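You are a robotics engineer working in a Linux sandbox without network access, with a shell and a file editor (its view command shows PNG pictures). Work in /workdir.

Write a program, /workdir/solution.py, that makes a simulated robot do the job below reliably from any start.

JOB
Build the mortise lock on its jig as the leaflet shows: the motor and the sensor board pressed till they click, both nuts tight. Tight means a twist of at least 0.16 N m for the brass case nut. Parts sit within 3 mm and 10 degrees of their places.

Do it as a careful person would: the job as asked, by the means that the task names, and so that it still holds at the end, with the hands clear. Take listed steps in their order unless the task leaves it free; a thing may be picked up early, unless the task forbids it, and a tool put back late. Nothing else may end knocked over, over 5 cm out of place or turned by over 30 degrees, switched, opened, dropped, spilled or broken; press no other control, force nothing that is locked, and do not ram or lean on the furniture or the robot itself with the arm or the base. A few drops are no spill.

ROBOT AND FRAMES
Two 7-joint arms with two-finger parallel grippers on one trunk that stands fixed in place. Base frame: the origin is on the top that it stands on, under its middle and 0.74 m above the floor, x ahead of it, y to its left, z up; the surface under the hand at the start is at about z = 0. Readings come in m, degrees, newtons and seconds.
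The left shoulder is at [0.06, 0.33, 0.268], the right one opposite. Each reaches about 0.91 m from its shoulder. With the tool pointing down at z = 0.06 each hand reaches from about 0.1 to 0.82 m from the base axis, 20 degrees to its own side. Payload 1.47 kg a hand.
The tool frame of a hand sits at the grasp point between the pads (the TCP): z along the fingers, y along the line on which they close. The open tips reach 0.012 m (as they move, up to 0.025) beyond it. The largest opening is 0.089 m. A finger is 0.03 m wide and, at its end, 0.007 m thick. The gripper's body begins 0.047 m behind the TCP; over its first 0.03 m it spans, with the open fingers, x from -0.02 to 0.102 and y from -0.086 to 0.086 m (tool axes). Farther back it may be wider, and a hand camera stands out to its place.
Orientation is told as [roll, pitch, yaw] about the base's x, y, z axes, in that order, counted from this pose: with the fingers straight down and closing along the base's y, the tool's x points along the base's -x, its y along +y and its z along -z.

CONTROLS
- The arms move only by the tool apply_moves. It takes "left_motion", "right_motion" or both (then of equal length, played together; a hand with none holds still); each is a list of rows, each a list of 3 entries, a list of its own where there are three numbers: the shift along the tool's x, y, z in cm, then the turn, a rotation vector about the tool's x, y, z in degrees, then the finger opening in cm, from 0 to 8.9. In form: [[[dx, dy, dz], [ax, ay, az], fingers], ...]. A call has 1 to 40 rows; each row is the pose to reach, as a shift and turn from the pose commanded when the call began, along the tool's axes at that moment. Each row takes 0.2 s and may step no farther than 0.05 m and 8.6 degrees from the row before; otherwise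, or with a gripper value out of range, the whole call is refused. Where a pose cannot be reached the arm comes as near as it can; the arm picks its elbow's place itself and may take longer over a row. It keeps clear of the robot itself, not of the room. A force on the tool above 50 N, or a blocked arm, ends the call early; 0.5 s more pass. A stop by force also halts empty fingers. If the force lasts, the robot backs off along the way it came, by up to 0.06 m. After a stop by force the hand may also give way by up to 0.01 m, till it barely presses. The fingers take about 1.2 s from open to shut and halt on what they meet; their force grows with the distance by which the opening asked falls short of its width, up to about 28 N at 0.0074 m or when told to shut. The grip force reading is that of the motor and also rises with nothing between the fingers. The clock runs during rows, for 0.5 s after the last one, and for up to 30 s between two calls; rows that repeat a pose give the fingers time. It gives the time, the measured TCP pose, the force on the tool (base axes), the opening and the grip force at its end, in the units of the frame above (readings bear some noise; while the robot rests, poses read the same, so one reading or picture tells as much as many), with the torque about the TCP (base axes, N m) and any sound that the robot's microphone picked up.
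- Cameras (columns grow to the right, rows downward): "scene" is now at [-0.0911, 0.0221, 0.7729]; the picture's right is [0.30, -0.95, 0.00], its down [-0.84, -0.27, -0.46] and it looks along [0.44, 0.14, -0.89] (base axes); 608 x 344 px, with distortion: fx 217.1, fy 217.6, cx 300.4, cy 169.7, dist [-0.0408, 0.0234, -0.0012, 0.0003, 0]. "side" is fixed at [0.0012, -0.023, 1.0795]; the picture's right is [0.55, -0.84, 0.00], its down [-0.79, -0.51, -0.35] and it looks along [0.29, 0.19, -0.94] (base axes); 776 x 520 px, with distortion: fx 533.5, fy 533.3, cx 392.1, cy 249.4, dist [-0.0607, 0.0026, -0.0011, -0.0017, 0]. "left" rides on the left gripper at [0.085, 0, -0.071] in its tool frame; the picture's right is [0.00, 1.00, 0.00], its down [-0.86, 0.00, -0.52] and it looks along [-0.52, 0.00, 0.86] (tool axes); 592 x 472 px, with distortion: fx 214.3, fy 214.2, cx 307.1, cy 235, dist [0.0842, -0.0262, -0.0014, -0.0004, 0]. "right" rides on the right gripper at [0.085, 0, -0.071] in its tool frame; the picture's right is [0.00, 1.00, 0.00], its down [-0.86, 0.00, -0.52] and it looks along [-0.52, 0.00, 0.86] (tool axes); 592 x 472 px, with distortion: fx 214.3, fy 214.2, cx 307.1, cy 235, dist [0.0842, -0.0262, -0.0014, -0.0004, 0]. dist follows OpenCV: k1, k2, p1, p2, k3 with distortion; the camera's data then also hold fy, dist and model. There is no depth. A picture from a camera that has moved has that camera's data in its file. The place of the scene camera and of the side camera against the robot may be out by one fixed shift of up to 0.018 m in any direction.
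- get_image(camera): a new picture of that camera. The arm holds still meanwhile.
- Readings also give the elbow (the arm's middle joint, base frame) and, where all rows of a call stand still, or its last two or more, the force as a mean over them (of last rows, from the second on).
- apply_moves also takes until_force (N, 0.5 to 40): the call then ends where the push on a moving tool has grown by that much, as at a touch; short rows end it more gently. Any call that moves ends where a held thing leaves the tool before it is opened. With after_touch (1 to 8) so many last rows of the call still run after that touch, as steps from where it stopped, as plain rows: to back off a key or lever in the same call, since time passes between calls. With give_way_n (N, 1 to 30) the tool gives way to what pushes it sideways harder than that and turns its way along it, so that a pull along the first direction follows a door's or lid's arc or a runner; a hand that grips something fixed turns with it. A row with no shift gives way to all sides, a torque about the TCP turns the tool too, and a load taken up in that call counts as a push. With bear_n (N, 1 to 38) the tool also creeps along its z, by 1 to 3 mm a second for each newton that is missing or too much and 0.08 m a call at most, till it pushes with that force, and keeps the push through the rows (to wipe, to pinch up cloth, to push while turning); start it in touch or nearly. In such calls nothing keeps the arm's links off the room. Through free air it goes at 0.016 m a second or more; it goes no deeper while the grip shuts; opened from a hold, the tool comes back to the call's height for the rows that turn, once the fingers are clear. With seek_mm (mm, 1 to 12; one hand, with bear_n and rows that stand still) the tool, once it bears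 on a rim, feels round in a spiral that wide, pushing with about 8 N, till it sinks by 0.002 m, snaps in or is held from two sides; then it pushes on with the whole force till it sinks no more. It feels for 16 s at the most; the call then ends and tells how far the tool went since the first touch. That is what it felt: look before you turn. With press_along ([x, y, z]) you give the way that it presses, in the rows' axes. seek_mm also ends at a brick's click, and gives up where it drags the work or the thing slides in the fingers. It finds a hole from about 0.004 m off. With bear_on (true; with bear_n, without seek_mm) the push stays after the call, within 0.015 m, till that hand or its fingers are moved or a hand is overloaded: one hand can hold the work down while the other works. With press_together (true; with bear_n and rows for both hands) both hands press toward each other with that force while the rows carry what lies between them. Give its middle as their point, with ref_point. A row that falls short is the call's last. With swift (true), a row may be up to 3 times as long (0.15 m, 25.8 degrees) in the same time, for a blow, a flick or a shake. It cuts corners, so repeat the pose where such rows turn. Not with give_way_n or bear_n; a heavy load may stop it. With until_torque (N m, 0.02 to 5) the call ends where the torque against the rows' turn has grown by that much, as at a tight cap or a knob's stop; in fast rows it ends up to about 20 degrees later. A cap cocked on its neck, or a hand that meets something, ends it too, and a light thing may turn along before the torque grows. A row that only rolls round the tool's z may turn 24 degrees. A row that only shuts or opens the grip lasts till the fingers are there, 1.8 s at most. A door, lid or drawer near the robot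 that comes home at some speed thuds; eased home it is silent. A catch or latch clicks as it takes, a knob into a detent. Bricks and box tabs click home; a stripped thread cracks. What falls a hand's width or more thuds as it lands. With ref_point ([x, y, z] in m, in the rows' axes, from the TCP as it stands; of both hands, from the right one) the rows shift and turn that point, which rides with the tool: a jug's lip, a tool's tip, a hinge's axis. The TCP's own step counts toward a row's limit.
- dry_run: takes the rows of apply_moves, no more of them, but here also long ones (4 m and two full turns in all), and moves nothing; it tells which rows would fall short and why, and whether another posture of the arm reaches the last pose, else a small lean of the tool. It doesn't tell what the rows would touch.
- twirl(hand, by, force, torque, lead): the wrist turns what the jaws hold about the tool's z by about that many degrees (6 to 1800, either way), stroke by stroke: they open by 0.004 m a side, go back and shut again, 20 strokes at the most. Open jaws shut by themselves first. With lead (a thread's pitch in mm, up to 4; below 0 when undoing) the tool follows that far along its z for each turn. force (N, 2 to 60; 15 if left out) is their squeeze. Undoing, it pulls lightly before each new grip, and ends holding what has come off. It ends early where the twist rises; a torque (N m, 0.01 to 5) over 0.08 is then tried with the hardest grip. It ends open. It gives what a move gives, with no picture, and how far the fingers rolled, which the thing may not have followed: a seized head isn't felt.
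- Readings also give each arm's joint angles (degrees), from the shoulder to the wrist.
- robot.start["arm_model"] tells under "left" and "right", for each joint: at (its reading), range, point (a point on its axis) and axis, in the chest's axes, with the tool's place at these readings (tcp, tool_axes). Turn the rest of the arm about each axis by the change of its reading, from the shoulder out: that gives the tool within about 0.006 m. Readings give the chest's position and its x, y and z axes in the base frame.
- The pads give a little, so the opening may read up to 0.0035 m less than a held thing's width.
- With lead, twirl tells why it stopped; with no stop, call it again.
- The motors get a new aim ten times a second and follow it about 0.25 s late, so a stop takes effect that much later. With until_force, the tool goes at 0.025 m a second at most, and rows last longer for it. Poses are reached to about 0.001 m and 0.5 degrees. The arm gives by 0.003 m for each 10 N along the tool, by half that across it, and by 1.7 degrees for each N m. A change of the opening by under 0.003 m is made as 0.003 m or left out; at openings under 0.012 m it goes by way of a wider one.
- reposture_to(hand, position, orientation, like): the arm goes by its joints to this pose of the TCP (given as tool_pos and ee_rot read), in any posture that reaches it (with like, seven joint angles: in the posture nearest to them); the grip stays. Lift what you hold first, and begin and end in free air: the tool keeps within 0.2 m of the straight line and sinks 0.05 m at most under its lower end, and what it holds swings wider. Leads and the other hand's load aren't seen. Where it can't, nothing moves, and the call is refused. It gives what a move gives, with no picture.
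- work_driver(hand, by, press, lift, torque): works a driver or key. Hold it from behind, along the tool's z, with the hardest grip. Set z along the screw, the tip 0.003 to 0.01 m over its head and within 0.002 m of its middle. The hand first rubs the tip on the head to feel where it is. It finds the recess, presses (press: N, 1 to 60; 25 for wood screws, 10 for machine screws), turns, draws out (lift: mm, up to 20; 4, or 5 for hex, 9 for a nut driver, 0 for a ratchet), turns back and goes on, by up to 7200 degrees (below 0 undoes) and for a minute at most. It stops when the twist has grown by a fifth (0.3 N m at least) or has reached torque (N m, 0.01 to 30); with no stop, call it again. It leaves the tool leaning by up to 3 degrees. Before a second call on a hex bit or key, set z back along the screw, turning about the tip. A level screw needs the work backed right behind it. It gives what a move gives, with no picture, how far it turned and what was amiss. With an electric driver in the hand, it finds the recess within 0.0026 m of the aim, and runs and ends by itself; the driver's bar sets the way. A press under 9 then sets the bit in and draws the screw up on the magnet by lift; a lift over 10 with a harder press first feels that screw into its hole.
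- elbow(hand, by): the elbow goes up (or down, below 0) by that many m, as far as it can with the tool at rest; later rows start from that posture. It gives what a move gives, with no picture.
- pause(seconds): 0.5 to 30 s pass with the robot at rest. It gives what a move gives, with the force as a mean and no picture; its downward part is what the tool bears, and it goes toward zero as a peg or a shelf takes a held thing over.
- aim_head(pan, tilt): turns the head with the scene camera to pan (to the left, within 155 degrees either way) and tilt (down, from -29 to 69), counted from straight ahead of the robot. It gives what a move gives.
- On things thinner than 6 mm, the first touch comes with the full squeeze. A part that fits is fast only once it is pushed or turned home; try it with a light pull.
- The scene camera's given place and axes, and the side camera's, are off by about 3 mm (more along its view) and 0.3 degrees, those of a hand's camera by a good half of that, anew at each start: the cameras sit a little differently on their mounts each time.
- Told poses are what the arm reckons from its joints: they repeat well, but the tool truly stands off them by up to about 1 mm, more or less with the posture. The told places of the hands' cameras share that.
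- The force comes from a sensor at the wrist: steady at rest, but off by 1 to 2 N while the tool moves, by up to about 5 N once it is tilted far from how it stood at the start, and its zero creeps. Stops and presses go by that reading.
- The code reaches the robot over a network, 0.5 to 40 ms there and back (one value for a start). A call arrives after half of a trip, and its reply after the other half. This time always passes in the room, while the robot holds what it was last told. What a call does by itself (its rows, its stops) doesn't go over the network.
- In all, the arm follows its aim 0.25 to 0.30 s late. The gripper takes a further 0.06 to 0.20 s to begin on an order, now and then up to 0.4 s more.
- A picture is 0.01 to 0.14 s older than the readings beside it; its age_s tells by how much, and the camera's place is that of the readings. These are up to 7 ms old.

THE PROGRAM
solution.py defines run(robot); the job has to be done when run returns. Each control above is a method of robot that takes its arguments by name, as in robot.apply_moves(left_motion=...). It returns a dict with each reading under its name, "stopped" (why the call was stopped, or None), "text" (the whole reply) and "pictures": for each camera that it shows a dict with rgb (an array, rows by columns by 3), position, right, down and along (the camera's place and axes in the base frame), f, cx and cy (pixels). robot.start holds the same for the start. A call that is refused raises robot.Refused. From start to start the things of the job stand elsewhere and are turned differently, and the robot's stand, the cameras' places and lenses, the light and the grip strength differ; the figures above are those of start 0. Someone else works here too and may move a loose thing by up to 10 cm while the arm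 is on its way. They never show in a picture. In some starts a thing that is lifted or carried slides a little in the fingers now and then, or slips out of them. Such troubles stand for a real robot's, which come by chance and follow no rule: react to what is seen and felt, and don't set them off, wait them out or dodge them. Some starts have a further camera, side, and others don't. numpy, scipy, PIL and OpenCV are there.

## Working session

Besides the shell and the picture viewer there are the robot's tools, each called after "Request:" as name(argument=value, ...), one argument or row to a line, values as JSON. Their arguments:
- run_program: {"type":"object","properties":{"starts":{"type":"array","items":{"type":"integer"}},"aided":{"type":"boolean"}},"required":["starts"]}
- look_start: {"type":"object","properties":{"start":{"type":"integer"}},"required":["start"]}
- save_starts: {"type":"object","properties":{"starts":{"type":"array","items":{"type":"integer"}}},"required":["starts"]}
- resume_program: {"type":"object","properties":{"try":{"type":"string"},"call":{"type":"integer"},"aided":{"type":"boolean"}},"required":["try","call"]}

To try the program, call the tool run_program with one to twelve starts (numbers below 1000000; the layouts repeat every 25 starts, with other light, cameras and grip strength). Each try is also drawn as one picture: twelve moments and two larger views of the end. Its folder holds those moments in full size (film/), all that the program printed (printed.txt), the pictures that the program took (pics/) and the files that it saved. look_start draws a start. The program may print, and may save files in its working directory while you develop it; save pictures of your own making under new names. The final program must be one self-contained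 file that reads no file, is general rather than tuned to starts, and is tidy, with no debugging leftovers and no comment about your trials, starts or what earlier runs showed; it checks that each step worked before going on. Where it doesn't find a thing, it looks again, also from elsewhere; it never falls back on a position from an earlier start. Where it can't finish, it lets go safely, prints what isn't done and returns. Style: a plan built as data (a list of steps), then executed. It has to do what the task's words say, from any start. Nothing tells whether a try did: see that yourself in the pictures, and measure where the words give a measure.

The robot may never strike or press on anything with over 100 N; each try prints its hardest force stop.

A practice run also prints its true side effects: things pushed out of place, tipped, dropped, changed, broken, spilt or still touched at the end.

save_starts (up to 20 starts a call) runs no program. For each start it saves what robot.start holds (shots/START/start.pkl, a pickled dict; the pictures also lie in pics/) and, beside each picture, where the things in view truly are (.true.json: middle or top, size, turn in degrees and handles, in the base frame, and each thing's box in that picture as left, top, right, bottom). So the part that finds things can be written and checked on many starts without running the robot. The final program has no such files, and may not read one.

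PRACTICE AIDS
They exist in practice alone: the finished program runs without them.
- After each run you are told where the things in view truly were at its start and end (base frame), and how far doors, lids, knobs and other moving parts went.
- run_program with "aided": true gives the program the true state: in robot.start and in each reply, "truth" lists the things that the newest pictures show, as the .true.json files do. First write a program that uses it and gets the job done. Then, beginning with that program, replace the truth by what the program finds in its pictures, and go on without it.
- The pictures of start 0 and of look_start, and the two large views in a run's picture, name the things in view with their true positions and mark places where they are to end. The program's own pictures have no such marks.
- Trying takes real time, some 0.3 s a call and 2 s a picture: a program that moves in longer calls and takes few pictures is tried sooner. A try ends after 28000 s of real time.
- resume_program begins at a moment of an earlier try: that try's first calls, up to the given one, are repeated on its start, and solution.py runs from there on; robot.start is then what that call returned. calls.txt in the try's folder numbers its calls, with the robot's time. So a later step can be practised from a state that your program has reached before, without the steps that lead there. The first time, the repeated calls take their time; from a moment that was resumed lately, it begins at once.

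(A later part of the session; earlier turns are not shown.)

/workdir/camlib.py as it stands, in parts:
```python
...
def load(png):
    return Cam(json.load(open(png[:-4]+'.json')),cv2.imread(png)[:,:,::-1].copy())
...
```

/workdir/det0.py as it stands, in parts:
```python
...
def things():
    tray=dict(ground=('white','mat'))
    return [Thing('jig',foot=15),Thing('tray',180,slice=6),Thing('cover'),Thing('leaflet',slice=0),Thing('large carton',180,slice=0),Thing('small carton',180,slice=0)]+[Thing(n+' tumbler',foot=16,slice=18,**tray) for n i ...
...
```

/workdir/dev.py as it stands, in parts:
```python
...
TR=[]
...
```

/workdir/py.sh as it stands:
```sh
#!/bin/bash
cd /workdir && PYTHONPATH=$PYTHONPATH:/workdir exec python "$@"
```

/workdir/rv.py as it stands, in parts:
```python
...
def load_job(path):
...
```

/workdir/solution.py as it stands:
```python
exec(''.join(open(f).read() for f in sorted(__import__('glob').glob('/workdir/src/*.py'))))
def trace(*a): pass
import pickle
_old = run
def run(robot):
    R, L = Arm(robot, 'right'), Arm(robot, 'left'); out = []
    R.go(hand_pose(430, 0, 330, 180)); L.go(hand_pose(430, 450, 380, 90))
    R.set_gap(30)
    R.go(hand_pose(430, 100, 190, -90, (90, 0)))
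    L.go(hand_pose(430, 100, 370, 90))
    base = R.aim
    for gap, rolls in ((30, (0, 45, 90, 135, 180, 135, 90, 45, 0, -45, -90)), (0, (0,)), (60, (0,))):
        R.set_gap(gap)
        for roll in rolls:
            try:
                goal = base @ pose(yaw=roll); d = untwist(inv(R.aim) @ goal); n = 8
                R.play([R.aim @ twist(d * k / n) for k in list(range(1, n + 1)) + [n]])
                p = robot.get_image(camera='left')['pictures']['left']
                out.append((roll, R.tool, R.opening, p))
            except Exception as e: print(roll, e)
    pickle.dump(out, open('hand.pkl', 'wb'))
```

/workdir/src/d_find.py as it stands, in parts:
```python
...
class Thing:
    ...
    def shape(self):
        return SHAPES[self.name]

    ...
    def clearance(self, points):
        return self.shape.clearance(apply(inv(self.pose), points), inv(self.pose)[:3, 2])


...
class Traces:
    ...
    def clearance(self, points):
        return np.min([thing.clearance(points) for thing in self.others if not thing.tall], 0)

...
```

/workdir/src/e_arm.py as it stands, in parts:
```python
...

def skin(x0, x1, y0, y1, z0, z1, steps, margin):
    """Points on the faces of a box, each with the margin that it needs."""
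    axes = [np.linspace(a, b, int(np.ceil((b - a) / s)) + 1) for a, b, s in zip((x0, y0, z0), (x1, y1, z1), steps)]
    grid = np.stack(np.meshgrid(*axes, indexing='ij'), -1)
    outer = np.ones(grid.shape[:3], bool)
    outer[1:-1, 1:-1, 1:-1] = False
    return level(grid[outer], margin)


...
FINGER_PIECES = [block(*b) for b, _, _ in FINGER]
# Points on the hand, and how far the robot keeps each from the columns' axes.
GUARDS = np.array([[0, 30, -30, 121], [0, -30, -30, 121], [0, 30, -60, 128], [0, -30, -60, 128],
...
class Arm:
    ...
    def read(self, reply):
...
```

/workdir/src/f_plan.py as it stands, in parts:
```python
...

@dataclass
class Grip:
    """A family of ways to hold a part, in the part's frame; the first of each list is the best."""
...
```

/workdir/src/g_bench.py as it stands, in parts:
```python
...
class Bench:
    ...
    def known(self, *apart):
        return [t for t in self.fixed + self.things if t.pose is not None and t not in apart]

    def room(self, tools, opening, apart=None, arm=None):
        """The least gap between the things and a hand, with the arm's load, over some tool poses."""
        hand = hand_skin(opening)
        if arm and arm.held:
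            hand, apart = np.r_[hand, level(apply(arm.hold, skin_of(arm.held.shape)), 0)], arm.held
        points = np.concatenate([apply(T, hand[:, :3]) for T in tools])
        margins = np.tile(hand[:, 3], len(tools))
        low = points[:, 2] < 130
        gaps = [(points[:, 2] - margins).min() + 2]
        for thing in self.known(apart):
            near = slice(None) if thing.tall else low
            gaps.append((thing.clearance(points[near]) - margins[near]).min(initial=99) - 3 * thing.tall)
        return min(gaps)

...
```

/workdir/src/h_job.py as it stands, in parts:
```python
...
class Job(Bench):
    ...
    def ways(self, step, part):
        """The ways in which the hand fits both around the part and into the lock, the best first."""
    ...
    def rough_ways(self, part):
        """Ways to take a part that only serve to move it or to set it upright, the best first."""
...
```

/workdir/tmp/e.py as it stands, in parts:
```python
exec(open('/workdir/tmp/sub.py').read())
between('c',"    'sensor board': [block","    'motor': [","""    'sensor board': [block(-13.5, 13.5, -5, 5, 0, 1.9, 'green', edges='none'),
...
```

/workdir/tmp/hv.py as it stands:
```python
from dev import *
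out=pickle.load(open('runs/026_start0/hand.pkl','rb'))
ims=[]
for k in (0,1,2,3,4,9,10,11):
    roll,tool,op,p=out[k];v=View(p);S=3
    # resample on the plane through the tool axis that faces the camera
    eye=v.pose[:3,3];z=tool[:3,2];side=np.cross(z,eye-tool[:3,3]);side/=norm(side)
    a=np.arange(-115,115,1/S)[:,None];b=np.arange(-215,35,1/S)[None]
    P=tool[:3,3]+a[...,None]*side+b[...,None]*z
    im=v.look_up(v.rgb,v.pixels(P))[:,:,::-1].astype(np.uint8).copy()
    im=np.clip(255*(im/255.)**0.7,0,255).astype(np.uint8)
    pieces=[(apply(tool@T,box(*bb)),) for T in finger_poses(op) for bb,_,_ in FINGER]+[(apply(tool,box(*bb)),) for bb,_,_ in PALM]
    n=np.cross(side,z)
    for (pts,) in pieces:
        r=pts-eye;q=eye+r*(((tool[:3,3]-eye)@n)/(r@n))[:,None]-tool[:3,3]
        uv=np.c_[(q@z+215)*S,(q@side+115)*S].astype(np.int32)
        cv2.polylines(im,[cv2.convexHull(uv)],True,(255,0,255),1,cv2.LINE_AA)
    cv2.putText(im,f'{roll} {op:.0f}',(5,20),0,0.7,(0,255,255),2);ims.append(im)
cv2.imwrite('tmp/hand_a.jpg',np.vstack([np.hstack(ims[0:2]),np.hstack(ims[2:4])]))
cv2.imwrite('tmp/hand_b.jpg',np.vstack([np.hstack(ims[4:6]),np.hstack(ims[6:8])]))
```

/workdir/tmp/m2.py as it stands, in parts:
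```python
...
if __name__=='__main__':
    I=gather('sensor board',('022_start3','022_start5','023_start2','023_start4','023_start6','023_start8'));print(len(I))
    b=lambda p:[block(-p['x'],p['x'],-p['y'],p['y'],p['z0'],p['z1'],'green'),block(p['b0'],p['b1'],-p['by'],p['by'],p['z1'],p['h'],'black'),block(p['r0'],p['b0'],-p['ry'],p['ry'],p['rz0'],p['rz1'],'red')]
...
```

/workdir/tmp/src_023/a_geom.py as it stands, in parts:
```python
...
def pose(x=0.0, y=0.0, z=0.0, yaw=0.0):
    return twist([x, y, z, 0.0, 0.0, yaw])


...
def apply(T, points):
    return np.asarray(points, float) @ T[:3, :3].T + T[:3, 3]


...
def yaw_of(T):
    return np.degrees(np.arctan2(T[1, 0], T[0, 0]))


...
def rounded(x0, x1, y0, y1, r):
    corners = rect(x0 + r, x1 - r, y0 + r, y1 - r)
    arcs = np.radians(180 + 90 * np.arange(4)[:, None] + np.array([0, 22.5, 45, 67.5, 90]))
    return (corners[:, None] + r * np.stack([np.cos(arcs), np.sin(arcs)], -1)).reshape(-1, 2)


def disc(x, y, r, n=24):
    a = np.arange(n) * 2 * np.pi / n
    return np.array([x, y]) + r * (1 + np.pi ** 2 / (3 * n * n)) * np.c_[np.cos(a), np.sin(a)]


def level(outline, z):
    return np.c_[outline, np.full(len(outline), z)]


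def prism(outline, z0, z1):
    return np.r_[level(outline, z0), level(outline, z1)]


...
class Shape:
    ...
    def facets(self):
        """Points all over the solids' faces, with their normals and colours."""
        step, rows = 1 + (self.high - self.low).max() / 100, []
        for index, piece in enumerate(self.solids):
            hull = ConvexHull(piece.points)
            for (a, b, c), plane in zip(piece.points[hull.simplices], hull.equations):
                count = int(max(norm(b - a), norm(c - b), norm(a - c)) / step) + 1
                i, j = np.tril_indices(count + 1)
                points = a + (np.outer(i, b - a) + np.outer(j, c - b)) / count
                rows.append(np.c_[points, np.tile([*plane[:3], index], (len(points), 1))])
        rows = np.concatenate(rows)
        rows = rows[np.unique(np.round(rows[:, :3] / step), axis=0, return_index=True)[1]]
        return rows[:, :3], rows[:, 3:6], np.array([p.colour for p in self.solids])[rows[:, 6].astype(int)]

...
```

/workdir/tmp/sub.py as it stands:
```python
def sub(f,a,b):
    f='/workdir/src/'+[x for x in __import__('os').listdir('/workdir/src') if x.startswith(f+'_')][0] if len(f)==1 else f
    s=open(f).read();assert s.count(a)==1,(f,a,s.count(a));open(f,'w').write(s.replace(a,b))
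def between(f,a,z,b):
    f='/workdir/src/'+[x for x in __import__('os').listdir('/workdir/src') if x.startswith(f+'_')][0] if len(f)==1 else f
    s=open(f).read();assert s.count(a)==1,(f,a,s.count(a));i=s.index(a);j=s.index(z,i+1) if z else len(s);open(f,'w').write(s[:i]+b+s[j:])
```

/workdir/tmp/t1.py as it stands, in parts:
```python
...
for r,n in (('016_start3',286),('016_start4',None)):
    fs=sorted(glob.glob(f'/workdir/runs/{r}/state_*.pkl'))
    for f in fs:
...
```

View /workdir/tmp/hand_a.jpg

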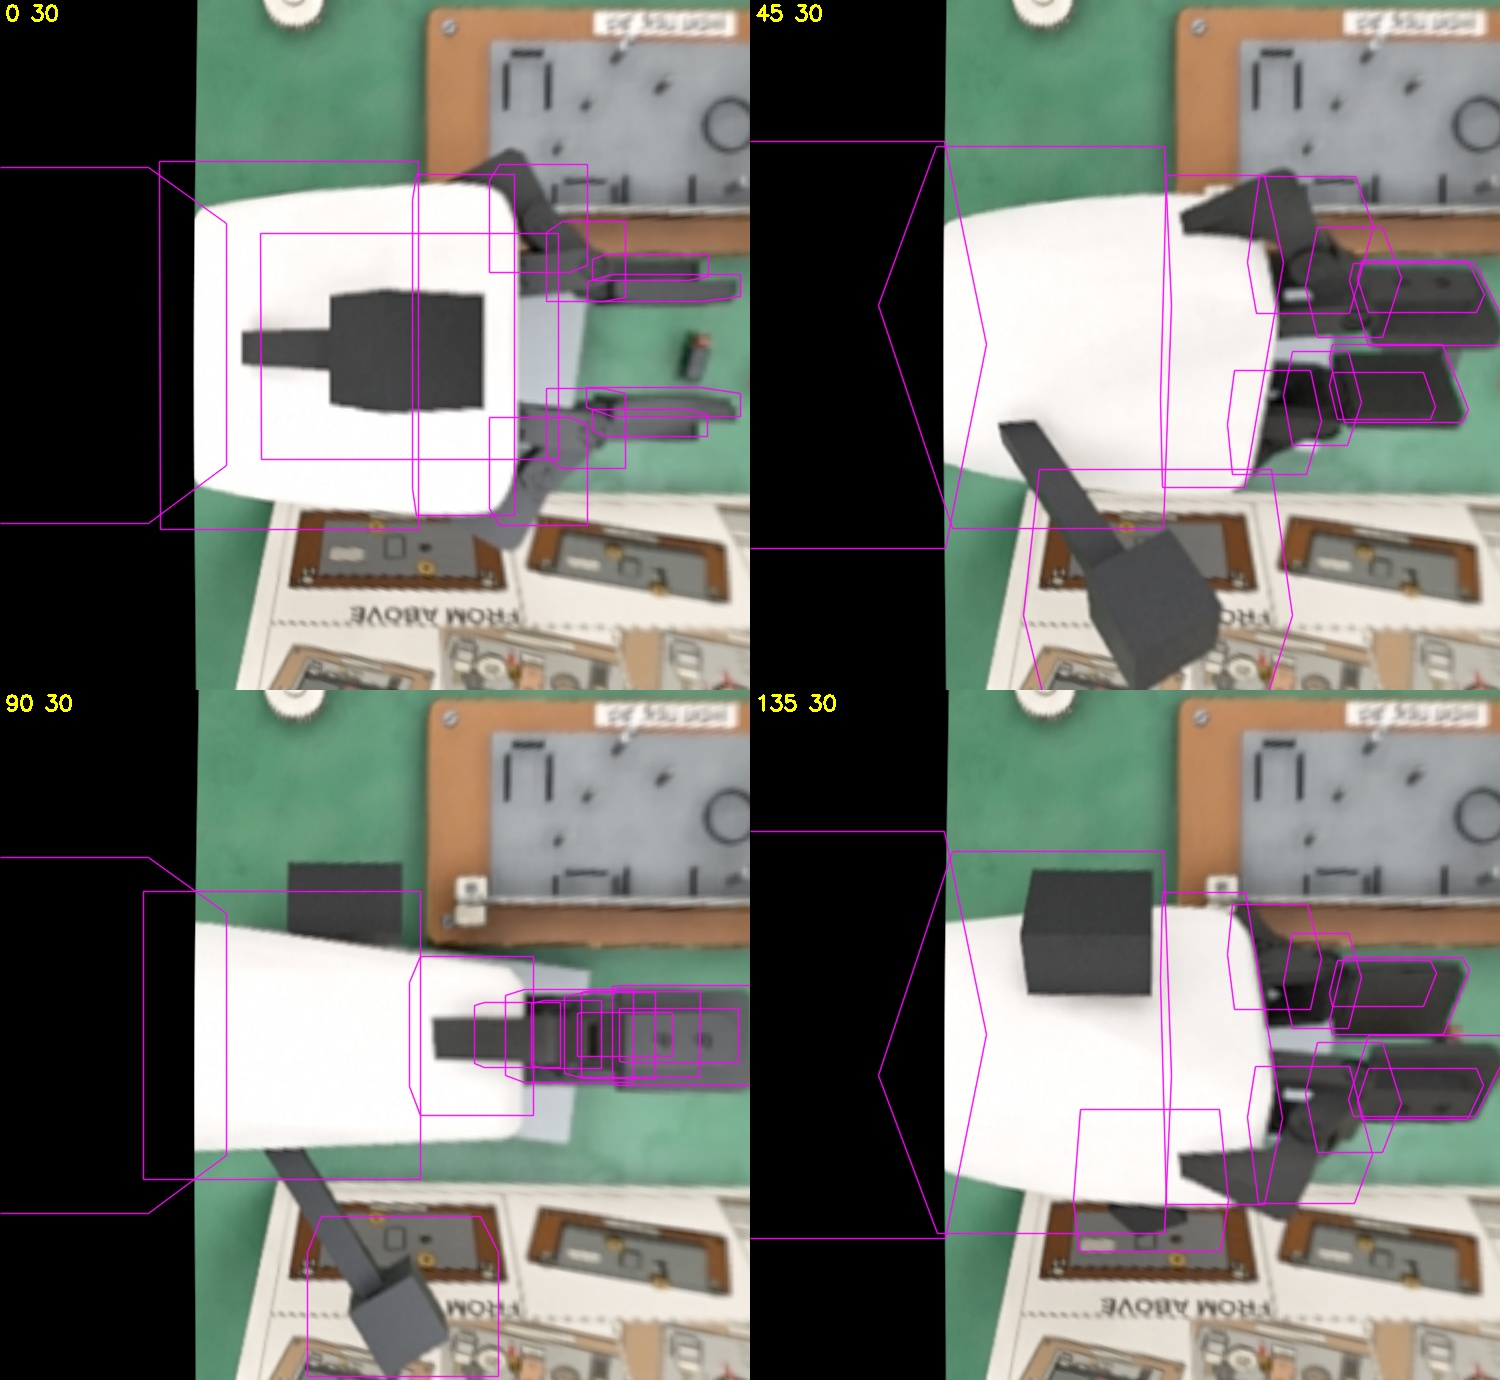

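View /workdir/tmp/hand_b.jpg

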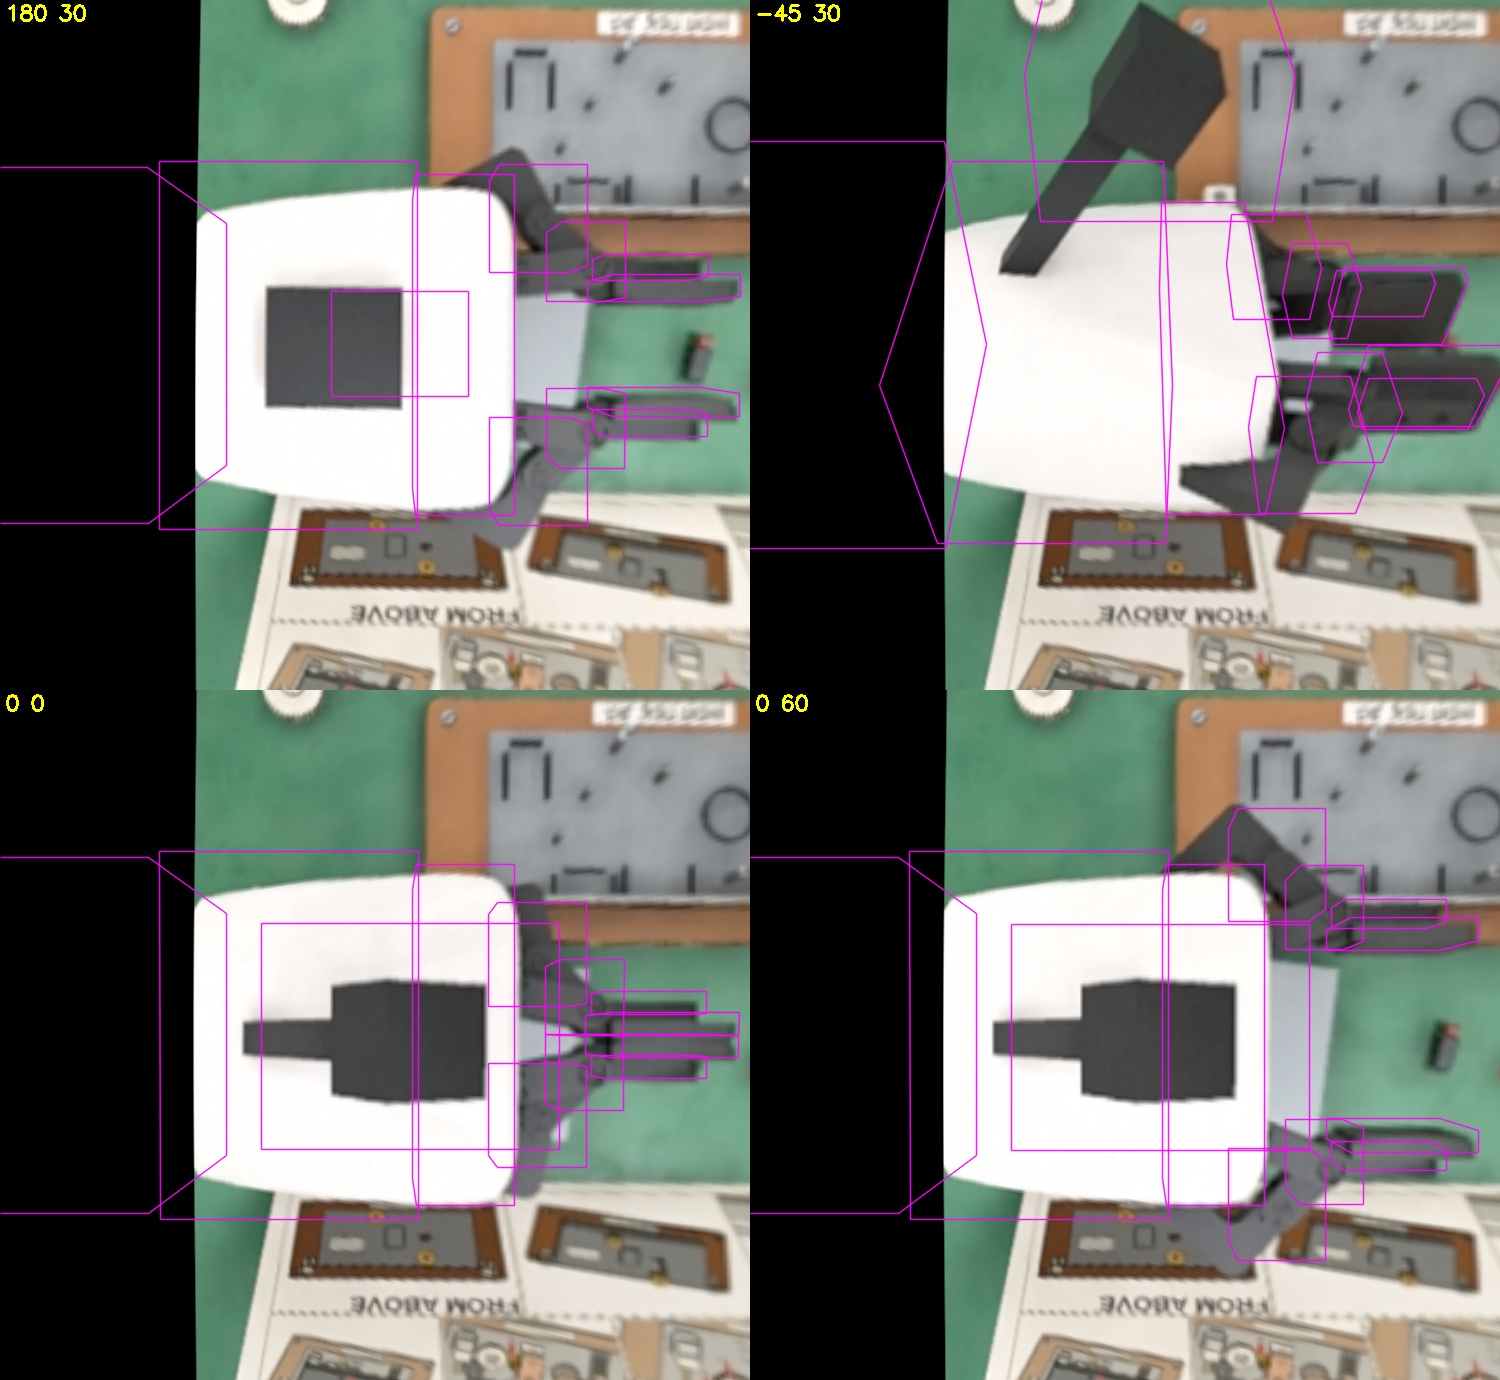

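```bash
cd /workdir && python - <<'E'
exec(open('/workdir/tmp/sub.py').read())
sub('a','''@dataclass
class Piece:''','''def slab(outline, half):
    """A solid with an outline in x and z, and a thickness in y."""
    return np.array([[x, y, z] for y in (-half, half) for x, z in outline], float)


def surface(corners, step):
    """Points all over the faces of a convex solid, each followed by its normal."""
    hull, rows = ConvexHull(corners), []
    for (a, b, c), plane in zip(corners[hull.simplices], hull.equations):
        count = int(max(norm(b - a), norm(c - b), norm(a - c)) / step) + 1
        i, j = np.tril_indices(count + 1)
        points = a + (np.outer(i, b - a) + np.outer(j, c - b)) / count
        rows.append(np.c_[points, np.tile(plane[:3], (len(points), 1))])
    return np.concatenate(rows)


def thinned(rows, step):
    """The first of the rows in each cell of a grid."""
    return rows[np.unique(np.round(rows[:, :3] / step), axis=0, return_index=True)[1]]


@dataclass
class Piece:''')
between('a',"        step, rows = 1 + (self.high","        return rows[:, :3], rows[:, 3:6]","""        step = 1 + (self.high - self.low).max() / 100
        rows = thinned(np.concatenate([level(surface(p.points, step), i) for i, p in enumerate(self.solids)]), step)
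""")
between('e','def skin(','# Points on the hand','''def skin(corners, step, margin):
    """Points on the faces of a convex solid, each with the margin that it needs."""
    return level(thinned(np.r_[corners, surface(corners, step)[:, :3]], step), margin)


@functools.cache
def skin_of(shape):
    """Points on the faces of the box around a shape."""
    return skin(box(*np.c_[shape.low, shape.high].ravel()), 6, 0)[:, :3]


# The hand's solids in the tool's axes, with a spacing and a margin; a finger's are counted from its tip's inner edge.
FINGER = ((box(-15.2, 15.2, 0, 7, -12, 0), 2.6, 0), (box(-15.2, 15.2, 0, 7, -40, -12), 5, 0),
          (box(-8, 8, 7, 14.1, -40, -7), 3.5, 0),
          (np.r_[box(-15, 15, 0, 17, -70, -38), box(-8, 8, 30, 53, -75, -61)], 6, 1))
PALM = ((np.r_[level(rounded(-21, 30, -44, 44, 15), -47), level(rounded(-25, 33, -54, 54, 15), -57),
               level(rounded(-28, 34, -54, 54, 16), -80), level(rounded(-38, 38, -45, 45, 35), -150)], 10, 2),
        (box(-58, -30, -17, 17, -119, -81), 10, 2), (prism(disc(0, 0, 48, 12), -300, -150), 20, 5),
        (slab([(85, -97), (72, -78), (94, -66), (107, -86)], 12.5), 8, 2),
        (slab([(37, -126), (37, -114), (80, -81), (85, -91)], 5), 10, 2))
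FINGER_SKIN, PALM_SKIN = (np.concatenate([skin(*solid) for solid in solids]) for solids in (FINGER, PALM))
FINGER_PIECES = [Piece(corners) for corners, _, _ in FINGER]
''')
sub('g',"- 3 * thing.tall)","- 2 * thing.tall)")
E
sed -i 's/^    pieces=.*/    pieces=[(apply(tool@T,bb),) for T in finger_poses(op) for bb,_,_ in FINGER]+[(apply(tool,bb),) for bb,_,_ in PALM]/; s/for k in (0,1,2,3,4,9,10,11)/for k in (0,9,2,3,4,9,10,11)/' tmp/hv.py; cat >> tmp/hv.py <<'E'
cv2.imwrite('tmp/hand_a.jpg',cv2.resize(np.vstack([np.hstack([ims[0],ims[1],ims[6]]),np.hstack([ims[2],ims[3],ims[7]])]),None,fx=.5,fy=.5,interpolation=cv2.INTER_AREA))
print(len(FINGER_SKIN),len(PALM_SKIN))
E
./py.sh tmp/hv.py
```

```text
636 746
```

View /workdir/tmp/hand_a.jpg

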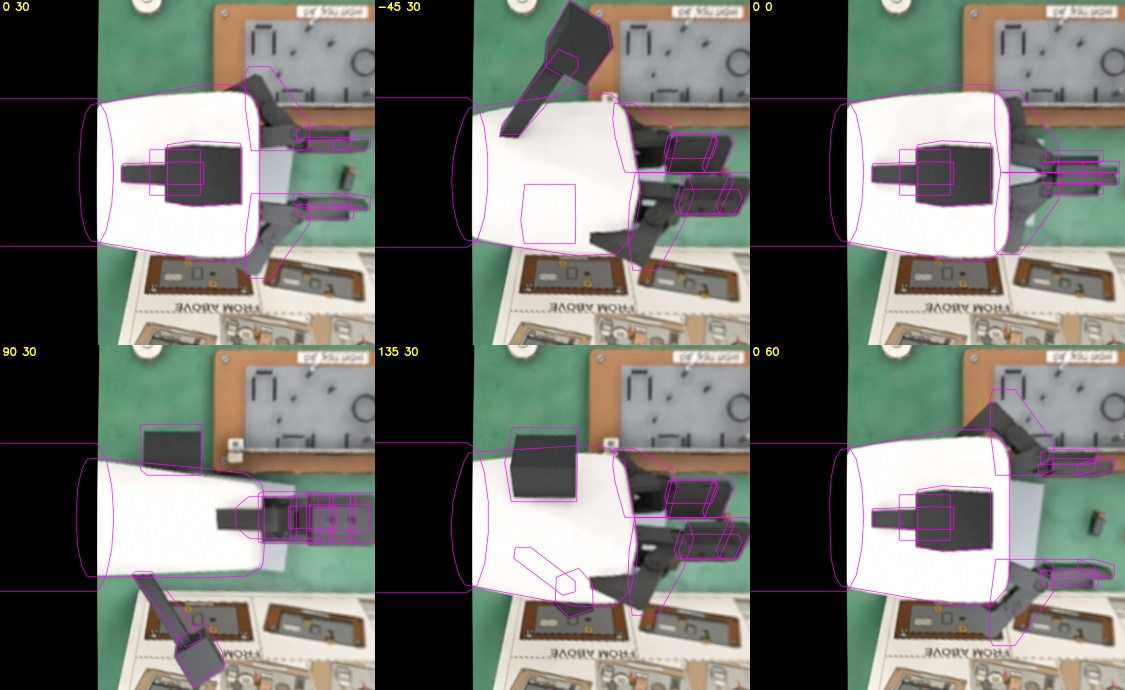

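```bash
cd /workdir && cat > tmp/mc.py <<'E'
from rv import *
import sys,time
rng=np.random.default_rng(int(sys.argv[1]))
runs=['025_start1','025_start11','025_start25','025_start27','025_start30','023_start4','023_start6','023_start7','023_start8','022_start3','022_start9']
t0=time.time();n=0;rough=0;bad=[]
while time.time()-t0<float(sys.argv[2]):
    r=runs[rng.integers(len(runs))];S=sorted(glob.glob(f'runs/{r}/state_*.pkl'))
    f=S[rng.integers(len(S))];st=pickle.load(open(f,'rb'))
    for d in st['things']: d['last']=None
    job,step=load_job(f)
    part=next(t for t in job.things if t.name==step.part and t not in job.fitted)
    if part.pose is None or part.stand or not part.stands: continue
    a=rng.uniform(0,7);d=rng.uniform(50,100)
    part.pose=pose(d*np.cos(a),d*np.sin(a))@part.pose
    P=apply(part.pose,part.shape.facets[0])
    if min(t.clearance(P).min() for t in job.known(part))<3 or P[:,0].min()<20 or P[:,1].max()>760: continue
    n+=1;job.misses=[];TR.clear()
    if job.ways(step,part): continue
    rough+=1
    if not job.rough_ways(part):
        g=sorted((round(float(t.clearance(P).min())),t.name) for t in job.known(part))[:2]
        print('NOWAY',r,part.name,part.pose[:2,3],round(yaw_of(part.pose)),g,flush=True);bad.append((f,job.things.index(part),part.pose))
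print(n,rough,len(bad));pickle.dump(bad,open(f'tmp/bad{sys.argv[1]}.pkl','wb'))
E
(./py.sh tmp/mc.py 1 500 > tmp/o1.txt 2>&1 & ./py.sh tmp/mc.py 2 500 > tmp/o2.txt 2>&1; wait); cat tmp/o1.txt tmp/o2.txt | cut -c1-150
```

```text
Traceback (most recent call last):
  File "/workdir/tmp/mc.py", line 21, in <module>
    g=sorted((round(float(t.clearance(P).min())),t.name) for t in job.known(part))[:2]
      ~~~~~~^^^^^^^^^^^^^^^^^^^^^^^^^^^^^^^^^^^^^^^^^^^^^^^^^^^^^^^^^^^^^^^^^^^^^^
  File "/workdir/tmp/mc.py", line 21, in <genexpr>
    g=sorted((round(float(t.clearance(P).min())),t.name) for t in job.known(part))[:2]
              ~~~~~^^^^^^^^^^^^^^^^^^^^^^^^^^^^^
OverflowError: cannot convert float infinity to integer
Traceback (most recent call last):
  File "/workdir/tmp/mc.py", line 21, in <module>
    g=sorted((round(float(t.clearance(P).min())),t.name) for t in job.known(part))[:2]
      ~~~~~~^^^^^^^^^^^^^^^^^^^^^^^^^^^^^^^^^^^^^^^^^^^^^^^^^^^^^^^^^^^^^^^^^^^^^^
  File "/workdir/tmp/mc.py", line 21, in <genexpr>
    g=sorted((round(float(t.clearance(P).min())),t.name) for t in job.known(part))[:2]
              ~~~~~^^^^^^^^^^^^^^^^^^^^^^^^^^^^^
OverflowError: cannot convert float infinity to integer
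```

```bash
cd /workdir && ls && wc -l src/*.py && cat build.py && ls runs | tail -20
```

```text
base.py
build.py
cal0.py
camlib.py
colstat.py
crops.py
det0.py
det1.py
det2.py
dev.py
exp
fit2.py
fit3.py
fitjig.py
fitjig2.py
fitparts.py
lay.py
lay2.py
leaf.py
mont.py
pics
py.sh
reach1.py
reach2.py
runs
rv.py
shots
slides.py
sm.sh
solution.py
src
start0
surv.py
tmp
tr.sh
view.py
  215 src/a_geom.py
  142 src/b_edges.py
  112 src/c_models.py
  437 src/d_find.py
  224 src/e_arm.py
  142 src/f_plan.py
  242 src/g_bench.py
  394 src/h_job.py
 1908 total
import sys,glob,re
src=''.join(open(f).read() for f in sorted(glob.glob('/workdir/src/*.py')))
if sys.argv[1]=='final':
    src=re.sub(r'^ *trace\(.*\)\n','',src,flags=re.M)
else:
    kw=dict(a.split('=') for a in sys.argv[2:])
    src+=f"\nRESUME={kw.get('resume')!r}\nSTOP={kw.get('stop',99)}\nHOOK={kw.get('hook')!r}\n"+open('/workdir/exp/devtrace.py').read()
compile(src,'solution.py','exec');open('/workdir/solution.py','w').write(src);print(len(src.splitlines()),'lines')
021_start1
021_start3
022_start1
022_start3
022_start5
022_start9
023_start0
023_start2
023_start4
023_start6
023_start7
023_start8
024_start9
025_start1
025_start10
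025_start11
025_start25
025_start27
025_start30
026_start0
```

```bash
cd /workdir && cat src/a_geom.py src/b_edges.py
```

```text
import contextlib
import functools
import itertools
from dataclasses import dataclass, field

import cv2
import numpy as np
from scipy import ndimage
from scipy.spatial import ConvexHull, KDTree
from scipy.spatial.distance import cdist
from scipy.spatial.transform import Rotation


# ---------------------------------------------------------------- poses (mm, degrees)

def pose(x=0.0, y=0.0, z=0.0, yaw=0.0):
    return twist([x, y, z, 0.0, 0.0, yaw])


def twist(v):
    """The pose with shift v[:3] and rotation vector v[3:]."""
    T = np.eye(4)
    T[:3, :3] = cv2.Rodrigues(np.radians(np.array(v[3:6], float)))[0]
    T[:3, 3] = v[:3]
    return T


def about(point, v):
    """A twist whose rotation turns about a point."""
    return pose(*point) @ twist(v) @ pose(*-point)


def untwist(T):
    return np.r_[T[:3, 3], Rotation.from_matrix(T[:3, :3]).as_rotvec(degrees=True)]


def inv(T):
    I = np.eye(4)
    I[:3, :3] = T[:3, :3].T
    I[:3, 3] = -T[:3, :3].T @ T[:3, 3]
    return I


def apply(T, points):
    return np.asarray(points, float) @ T[:3, :3].T + T[:3, 3]


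def wrap(angle, period=360.0):
    return (angle + period / 2) % period - period / 2


def yaw_of(T):
    return np.degrees(np.arctan2(T[1, 0], T[0, 0]))


def tilt_of(T):
    return np.degrees(np.arccos(np.clip(T[2, 2], -1, 1)))


def upright(T):
    return pose(*T[:3, 3], yaw_of(T))


norm = np.linalg.norm


# ---------------------------------------------------------------- shapes

def rect(x0, x1, y0, y1):
    return np.array([[x0, y0], [x1, y0], [x1, y1], [x0, y1]], float)


def rounded(x0, x1, y0, y1, r):
    corners = rect(x0 + r, x1 - r, y0 + r, y1 - r)
    arcs = np.radians(180 + 90 * np.arange(4)[:, None] + np.array([0, 22.5, 45, 67.5, 90]))
    return (corners[:, None] + r * np.stack([np.cos(arcs), np.sin(arcs)], -1)).reshape(-1, 2)


def disc(x, y, r, n=24):
    a = np.arange(n) * 2 * np.pi / n
    return np.array([x, y]) + r * (1 + np.pi ** 2 / (3 * n * n)) * np.c_[np.cos(a), np.sin(a)]


def level(outline, z):
    return np.c_[outline, np.full(len(outline), z)]


def prism(outline, z0, z1):
    return np.r_[level(outline, z0), level(outline, z1)]


def box(x0, x1, y0, y1, z0, z1):
    return prism(rect(x0, x1, y0, y1), z0, z1)


def slab(outline, half):
    """A solid with an outline in x and z, and a thickness in y."""
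    return np.array([[x, y, z] for y in (-half, half) for x, z in outline], float)


def surface(corners, step):
    """Points all over the faces of a convex solid, each followed by its normal."""
    hull, rows = ConvexHull(corners), []
    for (a, b, c), plane in zip(corners[hull.simplices], hull.equations):
        count = int(max(norm(b - a), norm(c - b), norm(a - c)) / step) + 1
        i, j = np.tril_indices(count + 1)
        points = a + (np.outer(i, b - a) + np.outer(j, c - b)) / count
        rows.append(np.c_[points, np.tile(plane[:3], (len(points), 1))])
    return np.concatenate(rows)


def thinned(rows, step):
    """The first of the rows in each cell of a grid."""
    return rows[np.unique(np.round(rows[:, :3] / step), axis=0, return_index=True)[1]]


@dataclass
class Piece:
    """A convex solid, or a flat marking or hole (points in order, anticlockwise from above)."""
    points: np.ndarray
    colour: str = ''
    edges: str = 'all'          # which edges show: all, outline, top or none
    shade: int = 0              # -1 darker than what surrounds it, +1 lighter, 0 either
    flat: bool = False


class Shape:
    """A rigid thing made of pieces, with the edges that a camera can see on it."""

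    def __init__(self, pieces):
        self.pieces = pieces
        self.points = np.concatenate([p.points for p in pieces])
        self.low, self.high = self.points.min(0), self.points.max(0)
        self.middle = (self.low + self.high) / 2
        self.solids = [p for p in pieces if not p.flat]
        self.planes, rows, first = [], [], 0
        for piece in pieces:
            for i, j, n1, n2 in self._rim(piece) if piece.flat else self._hull(piece):
                top = min(piece.points[[i, j], 2]) > piece.points[:, 2].max() - 1e-6
                if piece.edges == 'none' or (piece.edges == 'top' and not top):
                    continue
                crease = piece.flat or (piece.edges != 'outline' and n1 @ n2 < 0.88)
                rows.append((first + i, first + j, n1, n2, crease, piece.shade, piece.points.mean(0)))
            first += len(piece.points)
        self.i, self.j, self.n1, self.n2, self.crease, self.shade, self.inside = map(np.array, zip(*rows))

    @staticmethod
    def _rim(piece):
        n = len(piece.points)
        up = np.cross(piece.points, np.roll(piece.points, -1, 0)).sum(0)
        return [(i, (i + 1) % n, up / norm(up), up / norm(up)) for i in range(n)]

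    def _hull(self, piece):
        hull = ConvexHull(piece.points)
        self.planes.append(np.unique(hull.equations.round(5), axis=0))
        normals, edges = hull.equations[:, :3], []
        for f, (corners, beside) in enumerate(zip(hull.simplices, hull.neighbors)):
            for k, g in enumerate(beside):
                if g > f and normals[f] @ normals[g] < 0.9999:
                    edges.append((*np.delete(corners, k), normals[f], normals[g]))
        return edges

    def centre(self):
        volumes = [ConvexHull(p.points).volume for p in self.solids]
        return np.average([p.points.mean(0) for p in self.solids], 0, volumes)

    def facets(self):
        """Points all over the solids' faces, with their normals and colours."""
        step = 1 + (self.high - self.low).max() / 100
        rows = thinned(np.concatenate([level(surface(p.points, step), i) for i, p in enumerate(self.solids)]), step)
        return rows[:, :3], rows[:, 3:6], np.array([p.colour for p in self.solids])[rows[:, 6].astype(int)]

    def rests(self):
        """The poses in which it lies steadily on the table, with its centre over the origin; upright first."""
        points = np.concatenate([p.points for p in self.solids])
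        planes = np.unique(ConvexHull(points).equations.round(5), axis=0)
        rests = [pose(*-self.centre[:2])]
        for plane in planes[planes[:, 2] > -0.999]:
            rest = np.eye(4)
            rest[:3, :3] = Rotation.align_vectors([[0, 0, -1]], [plane[:3]])[0].as_matrix()
            rest[:3, 3] = *-apply(rest, self.centre)[:2], -plane[3]
            lying = apply(rest, points)
            if ConvexHull(lying[lying[:, 2] < 0.05, :2]).equations[:, 2].max() < -0.5:
                rests.append(rest)
        return np.array(rests)

    def behind(self, placement, things):
        """This shape with other things as cover, which hide its edges and show none."""
        return Shape(self.pieces + [Piece(apply(inv(placement) @ T, piece.points), edges='none')
                                    for shape, T in things for piece in shape.solids])

    def hides(self, eye, points):
        """Which points lie behind one of the solids, seen from the eye."""
        rays = points - eye
        reach = 1 - 0.15 / norm(rays, axis=1)
        hidden = np.zeros(len(points), bool)
        for planes in self.planes:
            rate = rays @ planes[:, :3].T
            rate[np.abs(rate) < 1e-9] = 1e-9
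            at = -(planes[:, :3] @ eye + planes[:, 3] + 0.08) / rate
            enter = np.where(rate < 0, at, 0).max(1)
            hidden |= enter < np.minimum(np.where(rate > 0, at, 1).min(1), reach)
        return hidden

    def clearance(self, points, up):
        """About how far points lie outside the solids; upright ones are taken to reach down to the table."""
        gaps = np.full(len(points), np.inf)
        near = np.maximum(self.low - points, points - self.high).max(1) < 50
        if near.any():
            walls = [planes[planes[:, :3] @ up > (-0.1 if up[2] > 0.99 else -2)] for planes in self.planes]
            gaps[near] = np.min([(w[:, :3] @ points[near].T + w[:, 3:]).max(0) for w in walls], 0)
        return gaps


# ---------------------------------------------------------------- pictures and edge fitting

class View:
    """A picture with its lens, the camera's pose and a mask of the pixels worth using."""

    def __init__(self, picture):
        self.rgb = np.asarray(picture['rgb'])[:, :, :3].astype(np.float32)
        self.height, self.width = self.rgb.shape[:2]
        self.focal = np.array([picture['f'], picture.get('fy', picture['f'])], float)
        self.centre = np.array([picture['cx'], picture['cy']], float)
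        self.dist = np.array(picture.get('dist', np.zeros(5)), float)
        u, _, vt = np.linalg.svd(np.array([picture[k] for k in ('right', 'down', 'along')], float).T)
        self.told = np.eye(4)
        self.told[:3, :3] = u @ vt
        self.told[:3, 3] = 1000 * np.asarray(picture['position'], float)
        self.pose = self.told
        self.free = np.ones((self.height, self.width), np.uint8)
        self.colours = {}

    def project(self, points):
        """Pixels of points in the camera's frame; the lens is taken as linear far outside the picture."""
        xy = points[..., :2] / np.maximum(points[..., 2:], 5.0)
        x, y = xy[..., 0], xy[..., 1]
        k1, k2, p1, p2, k3 = self.dist
        r2 = np.minimum(x * x + y * y, 3.0)
        radial = 1 + r2 * (k1 + r2 * (k2 + r2 * k3))
        a, b = np.clip(x, -2, 2), np.clip(y, -2, 2)
        bent = np.stack([x * radial + 2 * p1 * a * b + p2 * (r2 + 2 * a * a),
                         y * radial + p1 * (r2 + 2 * b * b) + 2 * p2 * a * b], -1)
        return bent * self.focal + self.centre

    def pixels(self, points):
        return self.project(apply(inv(self.pose), points))

    def look_up(self, image, uv, border=cv2.BORDER_CONSTANT):
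        uv = uv.astype(np.float32)
        how = cv2.INTER_NEAREST if image.dtype == np.uint8 else cv2.INTER_LINEAR
        return cv2.remap(image, uv[..., 0], uv[..., 1], how, borderMode=border)


class Sites:
    """Short stretches of a shape's visible edges, each with the colour steps found across it."""
    STEP = 0.5

    def __init__(self, view, shape, to_camera, reach, free=None, spacing=5.0):
        self.view, self.shape = view, shape
        eye = inv(to_camera)[:3, 3]
        a, b = shape.points[shape.i], shape.points[shape.j]
        front1, front2 = (((eye - a) * n).sum(1) > 0 for n in (shape.n1, shape.n2))
        seen = np.flatnonzero((front1 != front2) | (shape.crease & front1))
        span = norm(view.project(apply(to_camera, a[seen])) - view.project(apply(to_camera, b[seen])), axis=1)
        count = np.clip(np.round(span / spacing), 1, 150).astype(int)
        edge = np.repeat(seen, count)
        share = np.repeat(1.0 / count, count)
        t = (np.arange(len(edge)) - np.repeat(np.cumsum(count) - count, count) + 0.5) * share
        run = b[edge] - a[edge]
        points = a[edge] + run * t[:, None]
        uv = view.project(apply(to_camera, points))
        along = view.project(apply(to_camera, points + run * share[:, None] / 2)) - uv
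        length = 2 * norm(along, axis=1)
        normal = np.c_[along[:, 1], -along[:, 0]] * 2 / np.maximum(length, 1e-6)[:, None]
        inward = view.project(apply(to_camera, points + 0.05 * (shape.inside[edge] - points))) - uv
        normal *= np.where((inward * normal).sum(1) > 0, -1, 1)[:, None]
        keep = (length > 0.3) & (length < 4 * spacing) & (apply(to_camera, points)[:, 2] > 20)
        if len(edge):
            across = uv[:, None] + normal[:, None] * np.array([-2.0, 0.0, 2.0])[:, None]
            keep &= view.look_up(view.free if free is None else free, across).all(1)
            keep[keep] = ~shape.hides(eye, points[keep])
        self.edge, self.t, self.points = edge[keep], t[keep], points[keep]
        self.uv, self.normal, self.length = uv[keep], normal[keep], length[keep]
        self.offset = self.strength = np.zeros((0, 3))
        if keep.any():
            self._measure(along[keep], reach)

    def _measure(self, along, reach):
        steps = np.arange(-reach - 1.5, reach + 1.6, self.STEP)
        line = self.uv[:, None] + self.normal[:, None] * steps[:, None]
        profile = np.mean([self.view.look_up(self.view.rgb, line + along[:, None] * k, cv2.BORDER_REPLICATE)
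                           for k in (-0.72, -0.24, 0.24, 0.72)], 0)
        slope = ndimage.gaussian_filter1d(profile, 1.0, axis=1, order=1, mode='nearest') / self.STEP
        size = norm(slope, axis=2)
        left, middle, right = size[:, :-2], size[:, 1:-1], size[:, 2:]
        shade = self.shape.shade[self.edge][:, None]
        peak = (middle > left) & (middle >= right) & (slope[:, 1:-1].sum(2) * shade <= 0)
        offset = steps[1:-1] + self.STEP * 0.5 * (right - left) / np.maximum(2 * middle - left - right, 1e-6)
        height = np.where(peak & (np.abs(offset) <= reach), middle, 0)
        best = np.argsort(-height, axis=1)[:, :3]
        height = np.take_along_axis(height, best, 1)
        self.offset = np.where(height > 0, np.take_along_axis(offset, best, 1), 0)
        faint = np.clip(3 + 0.09 * profile.mean((1, 2)), 5, 12)[:, None]
        self.strength = height ** 2 / (height ** 2 + faint ** 2) * np.sqrt(height / (height[:, :1] + 1e-6))

    def shift(self, to_camera):
        """How far each site moves across its edge when the shape stands at this pose."""
        return ((self.view.project(apply(to_camera, self.points)) - self.uv) * self.normal).sum(1)


@dataclass
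class Fit:
    x: np.ndarray = None
    match: float = 0.0          # share of the visible edge length that lies on a colour step
    length: float = 0.0         # visible edge length, pixels
    pose: np.ndarray = None
    worth: float = 0.0          # the match, weighed by how well the colours agree


def fit_edges(shape, views, to_cameras, prior, reach=4.0, masks=None, start=None):
    """Finds the x, of about the prior's size, for which to_cameras(x) lays the edges onto the pictures."""
    prior = np.asarray(prior, float)
    x = np.zeros(len(prior)) if start is None else np.array(start, float)
    masks = masks or [None] * len(views)
    for width in ([reach] if reach > 3 else []) + [3.0, 2.0]:
        base, at = x.copy(), to_cameras(x)
        sites = [Sites(v, shape, T, width, m) for v, T, m in zip(views, at, masks)]
        length = np.concatenate([s.length for s in sites])
        if length.sum() < 10:
            return Fit(x)
        offset = np.concatenate([s.offset for s in sites])
        strength = np.concatenate([s.strength for s in sites])
        J = np.stack([np.concatenate([s.shift(T) for s, T in zip(sites, to_cameras(x + d))]) / 0.02
                      for d in 0.02 * np.eye(len(x))], 1)
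        for sigma in np.geomspace(width / 2, 0.55, 8):
            miss = offset - (J @ (x - base))[:, None]
            like = strength * np.exp(-0.5 * (miss / sigma) ** 2)
            share = like / (like.sum(1, keepdims=True) + 0.25)
            weight = length / 5.0 / sigma ** 2
            H = (J.T * weight * share.sum(1)) @ J + np.diag(prior ** -2)
            x = x + np.linalg.solve(H, J.T @ (weight * (share * miss).sum(1)) - x / prior ** 2)
    miss = offset - (J @ (x - base))[:, None]
    match = (strength * np.exp(-0.5 * (miss / 0.7) ** 2)).max(1) @ length / length.sum()
    return Fit(x, match, length.sum())


def fit_pose(shape, views, guess, prior, reach=4.0, masks=None):
    """Refines a pose in the base frame; the prior gives six sizes along and about the base's axes."""
    middle, cameras = apply(guess, shape.middle), [inv(v.pose) for v in views]
    fit = fit_edges(shape, views, lambda x: [C @ about(middle, x) @ guess for C in cameras],
                    np.maximum(prior, 1e-3), reach, masks)
    fit.pose = about(middle, fit.x) @ guess
    return fit
```

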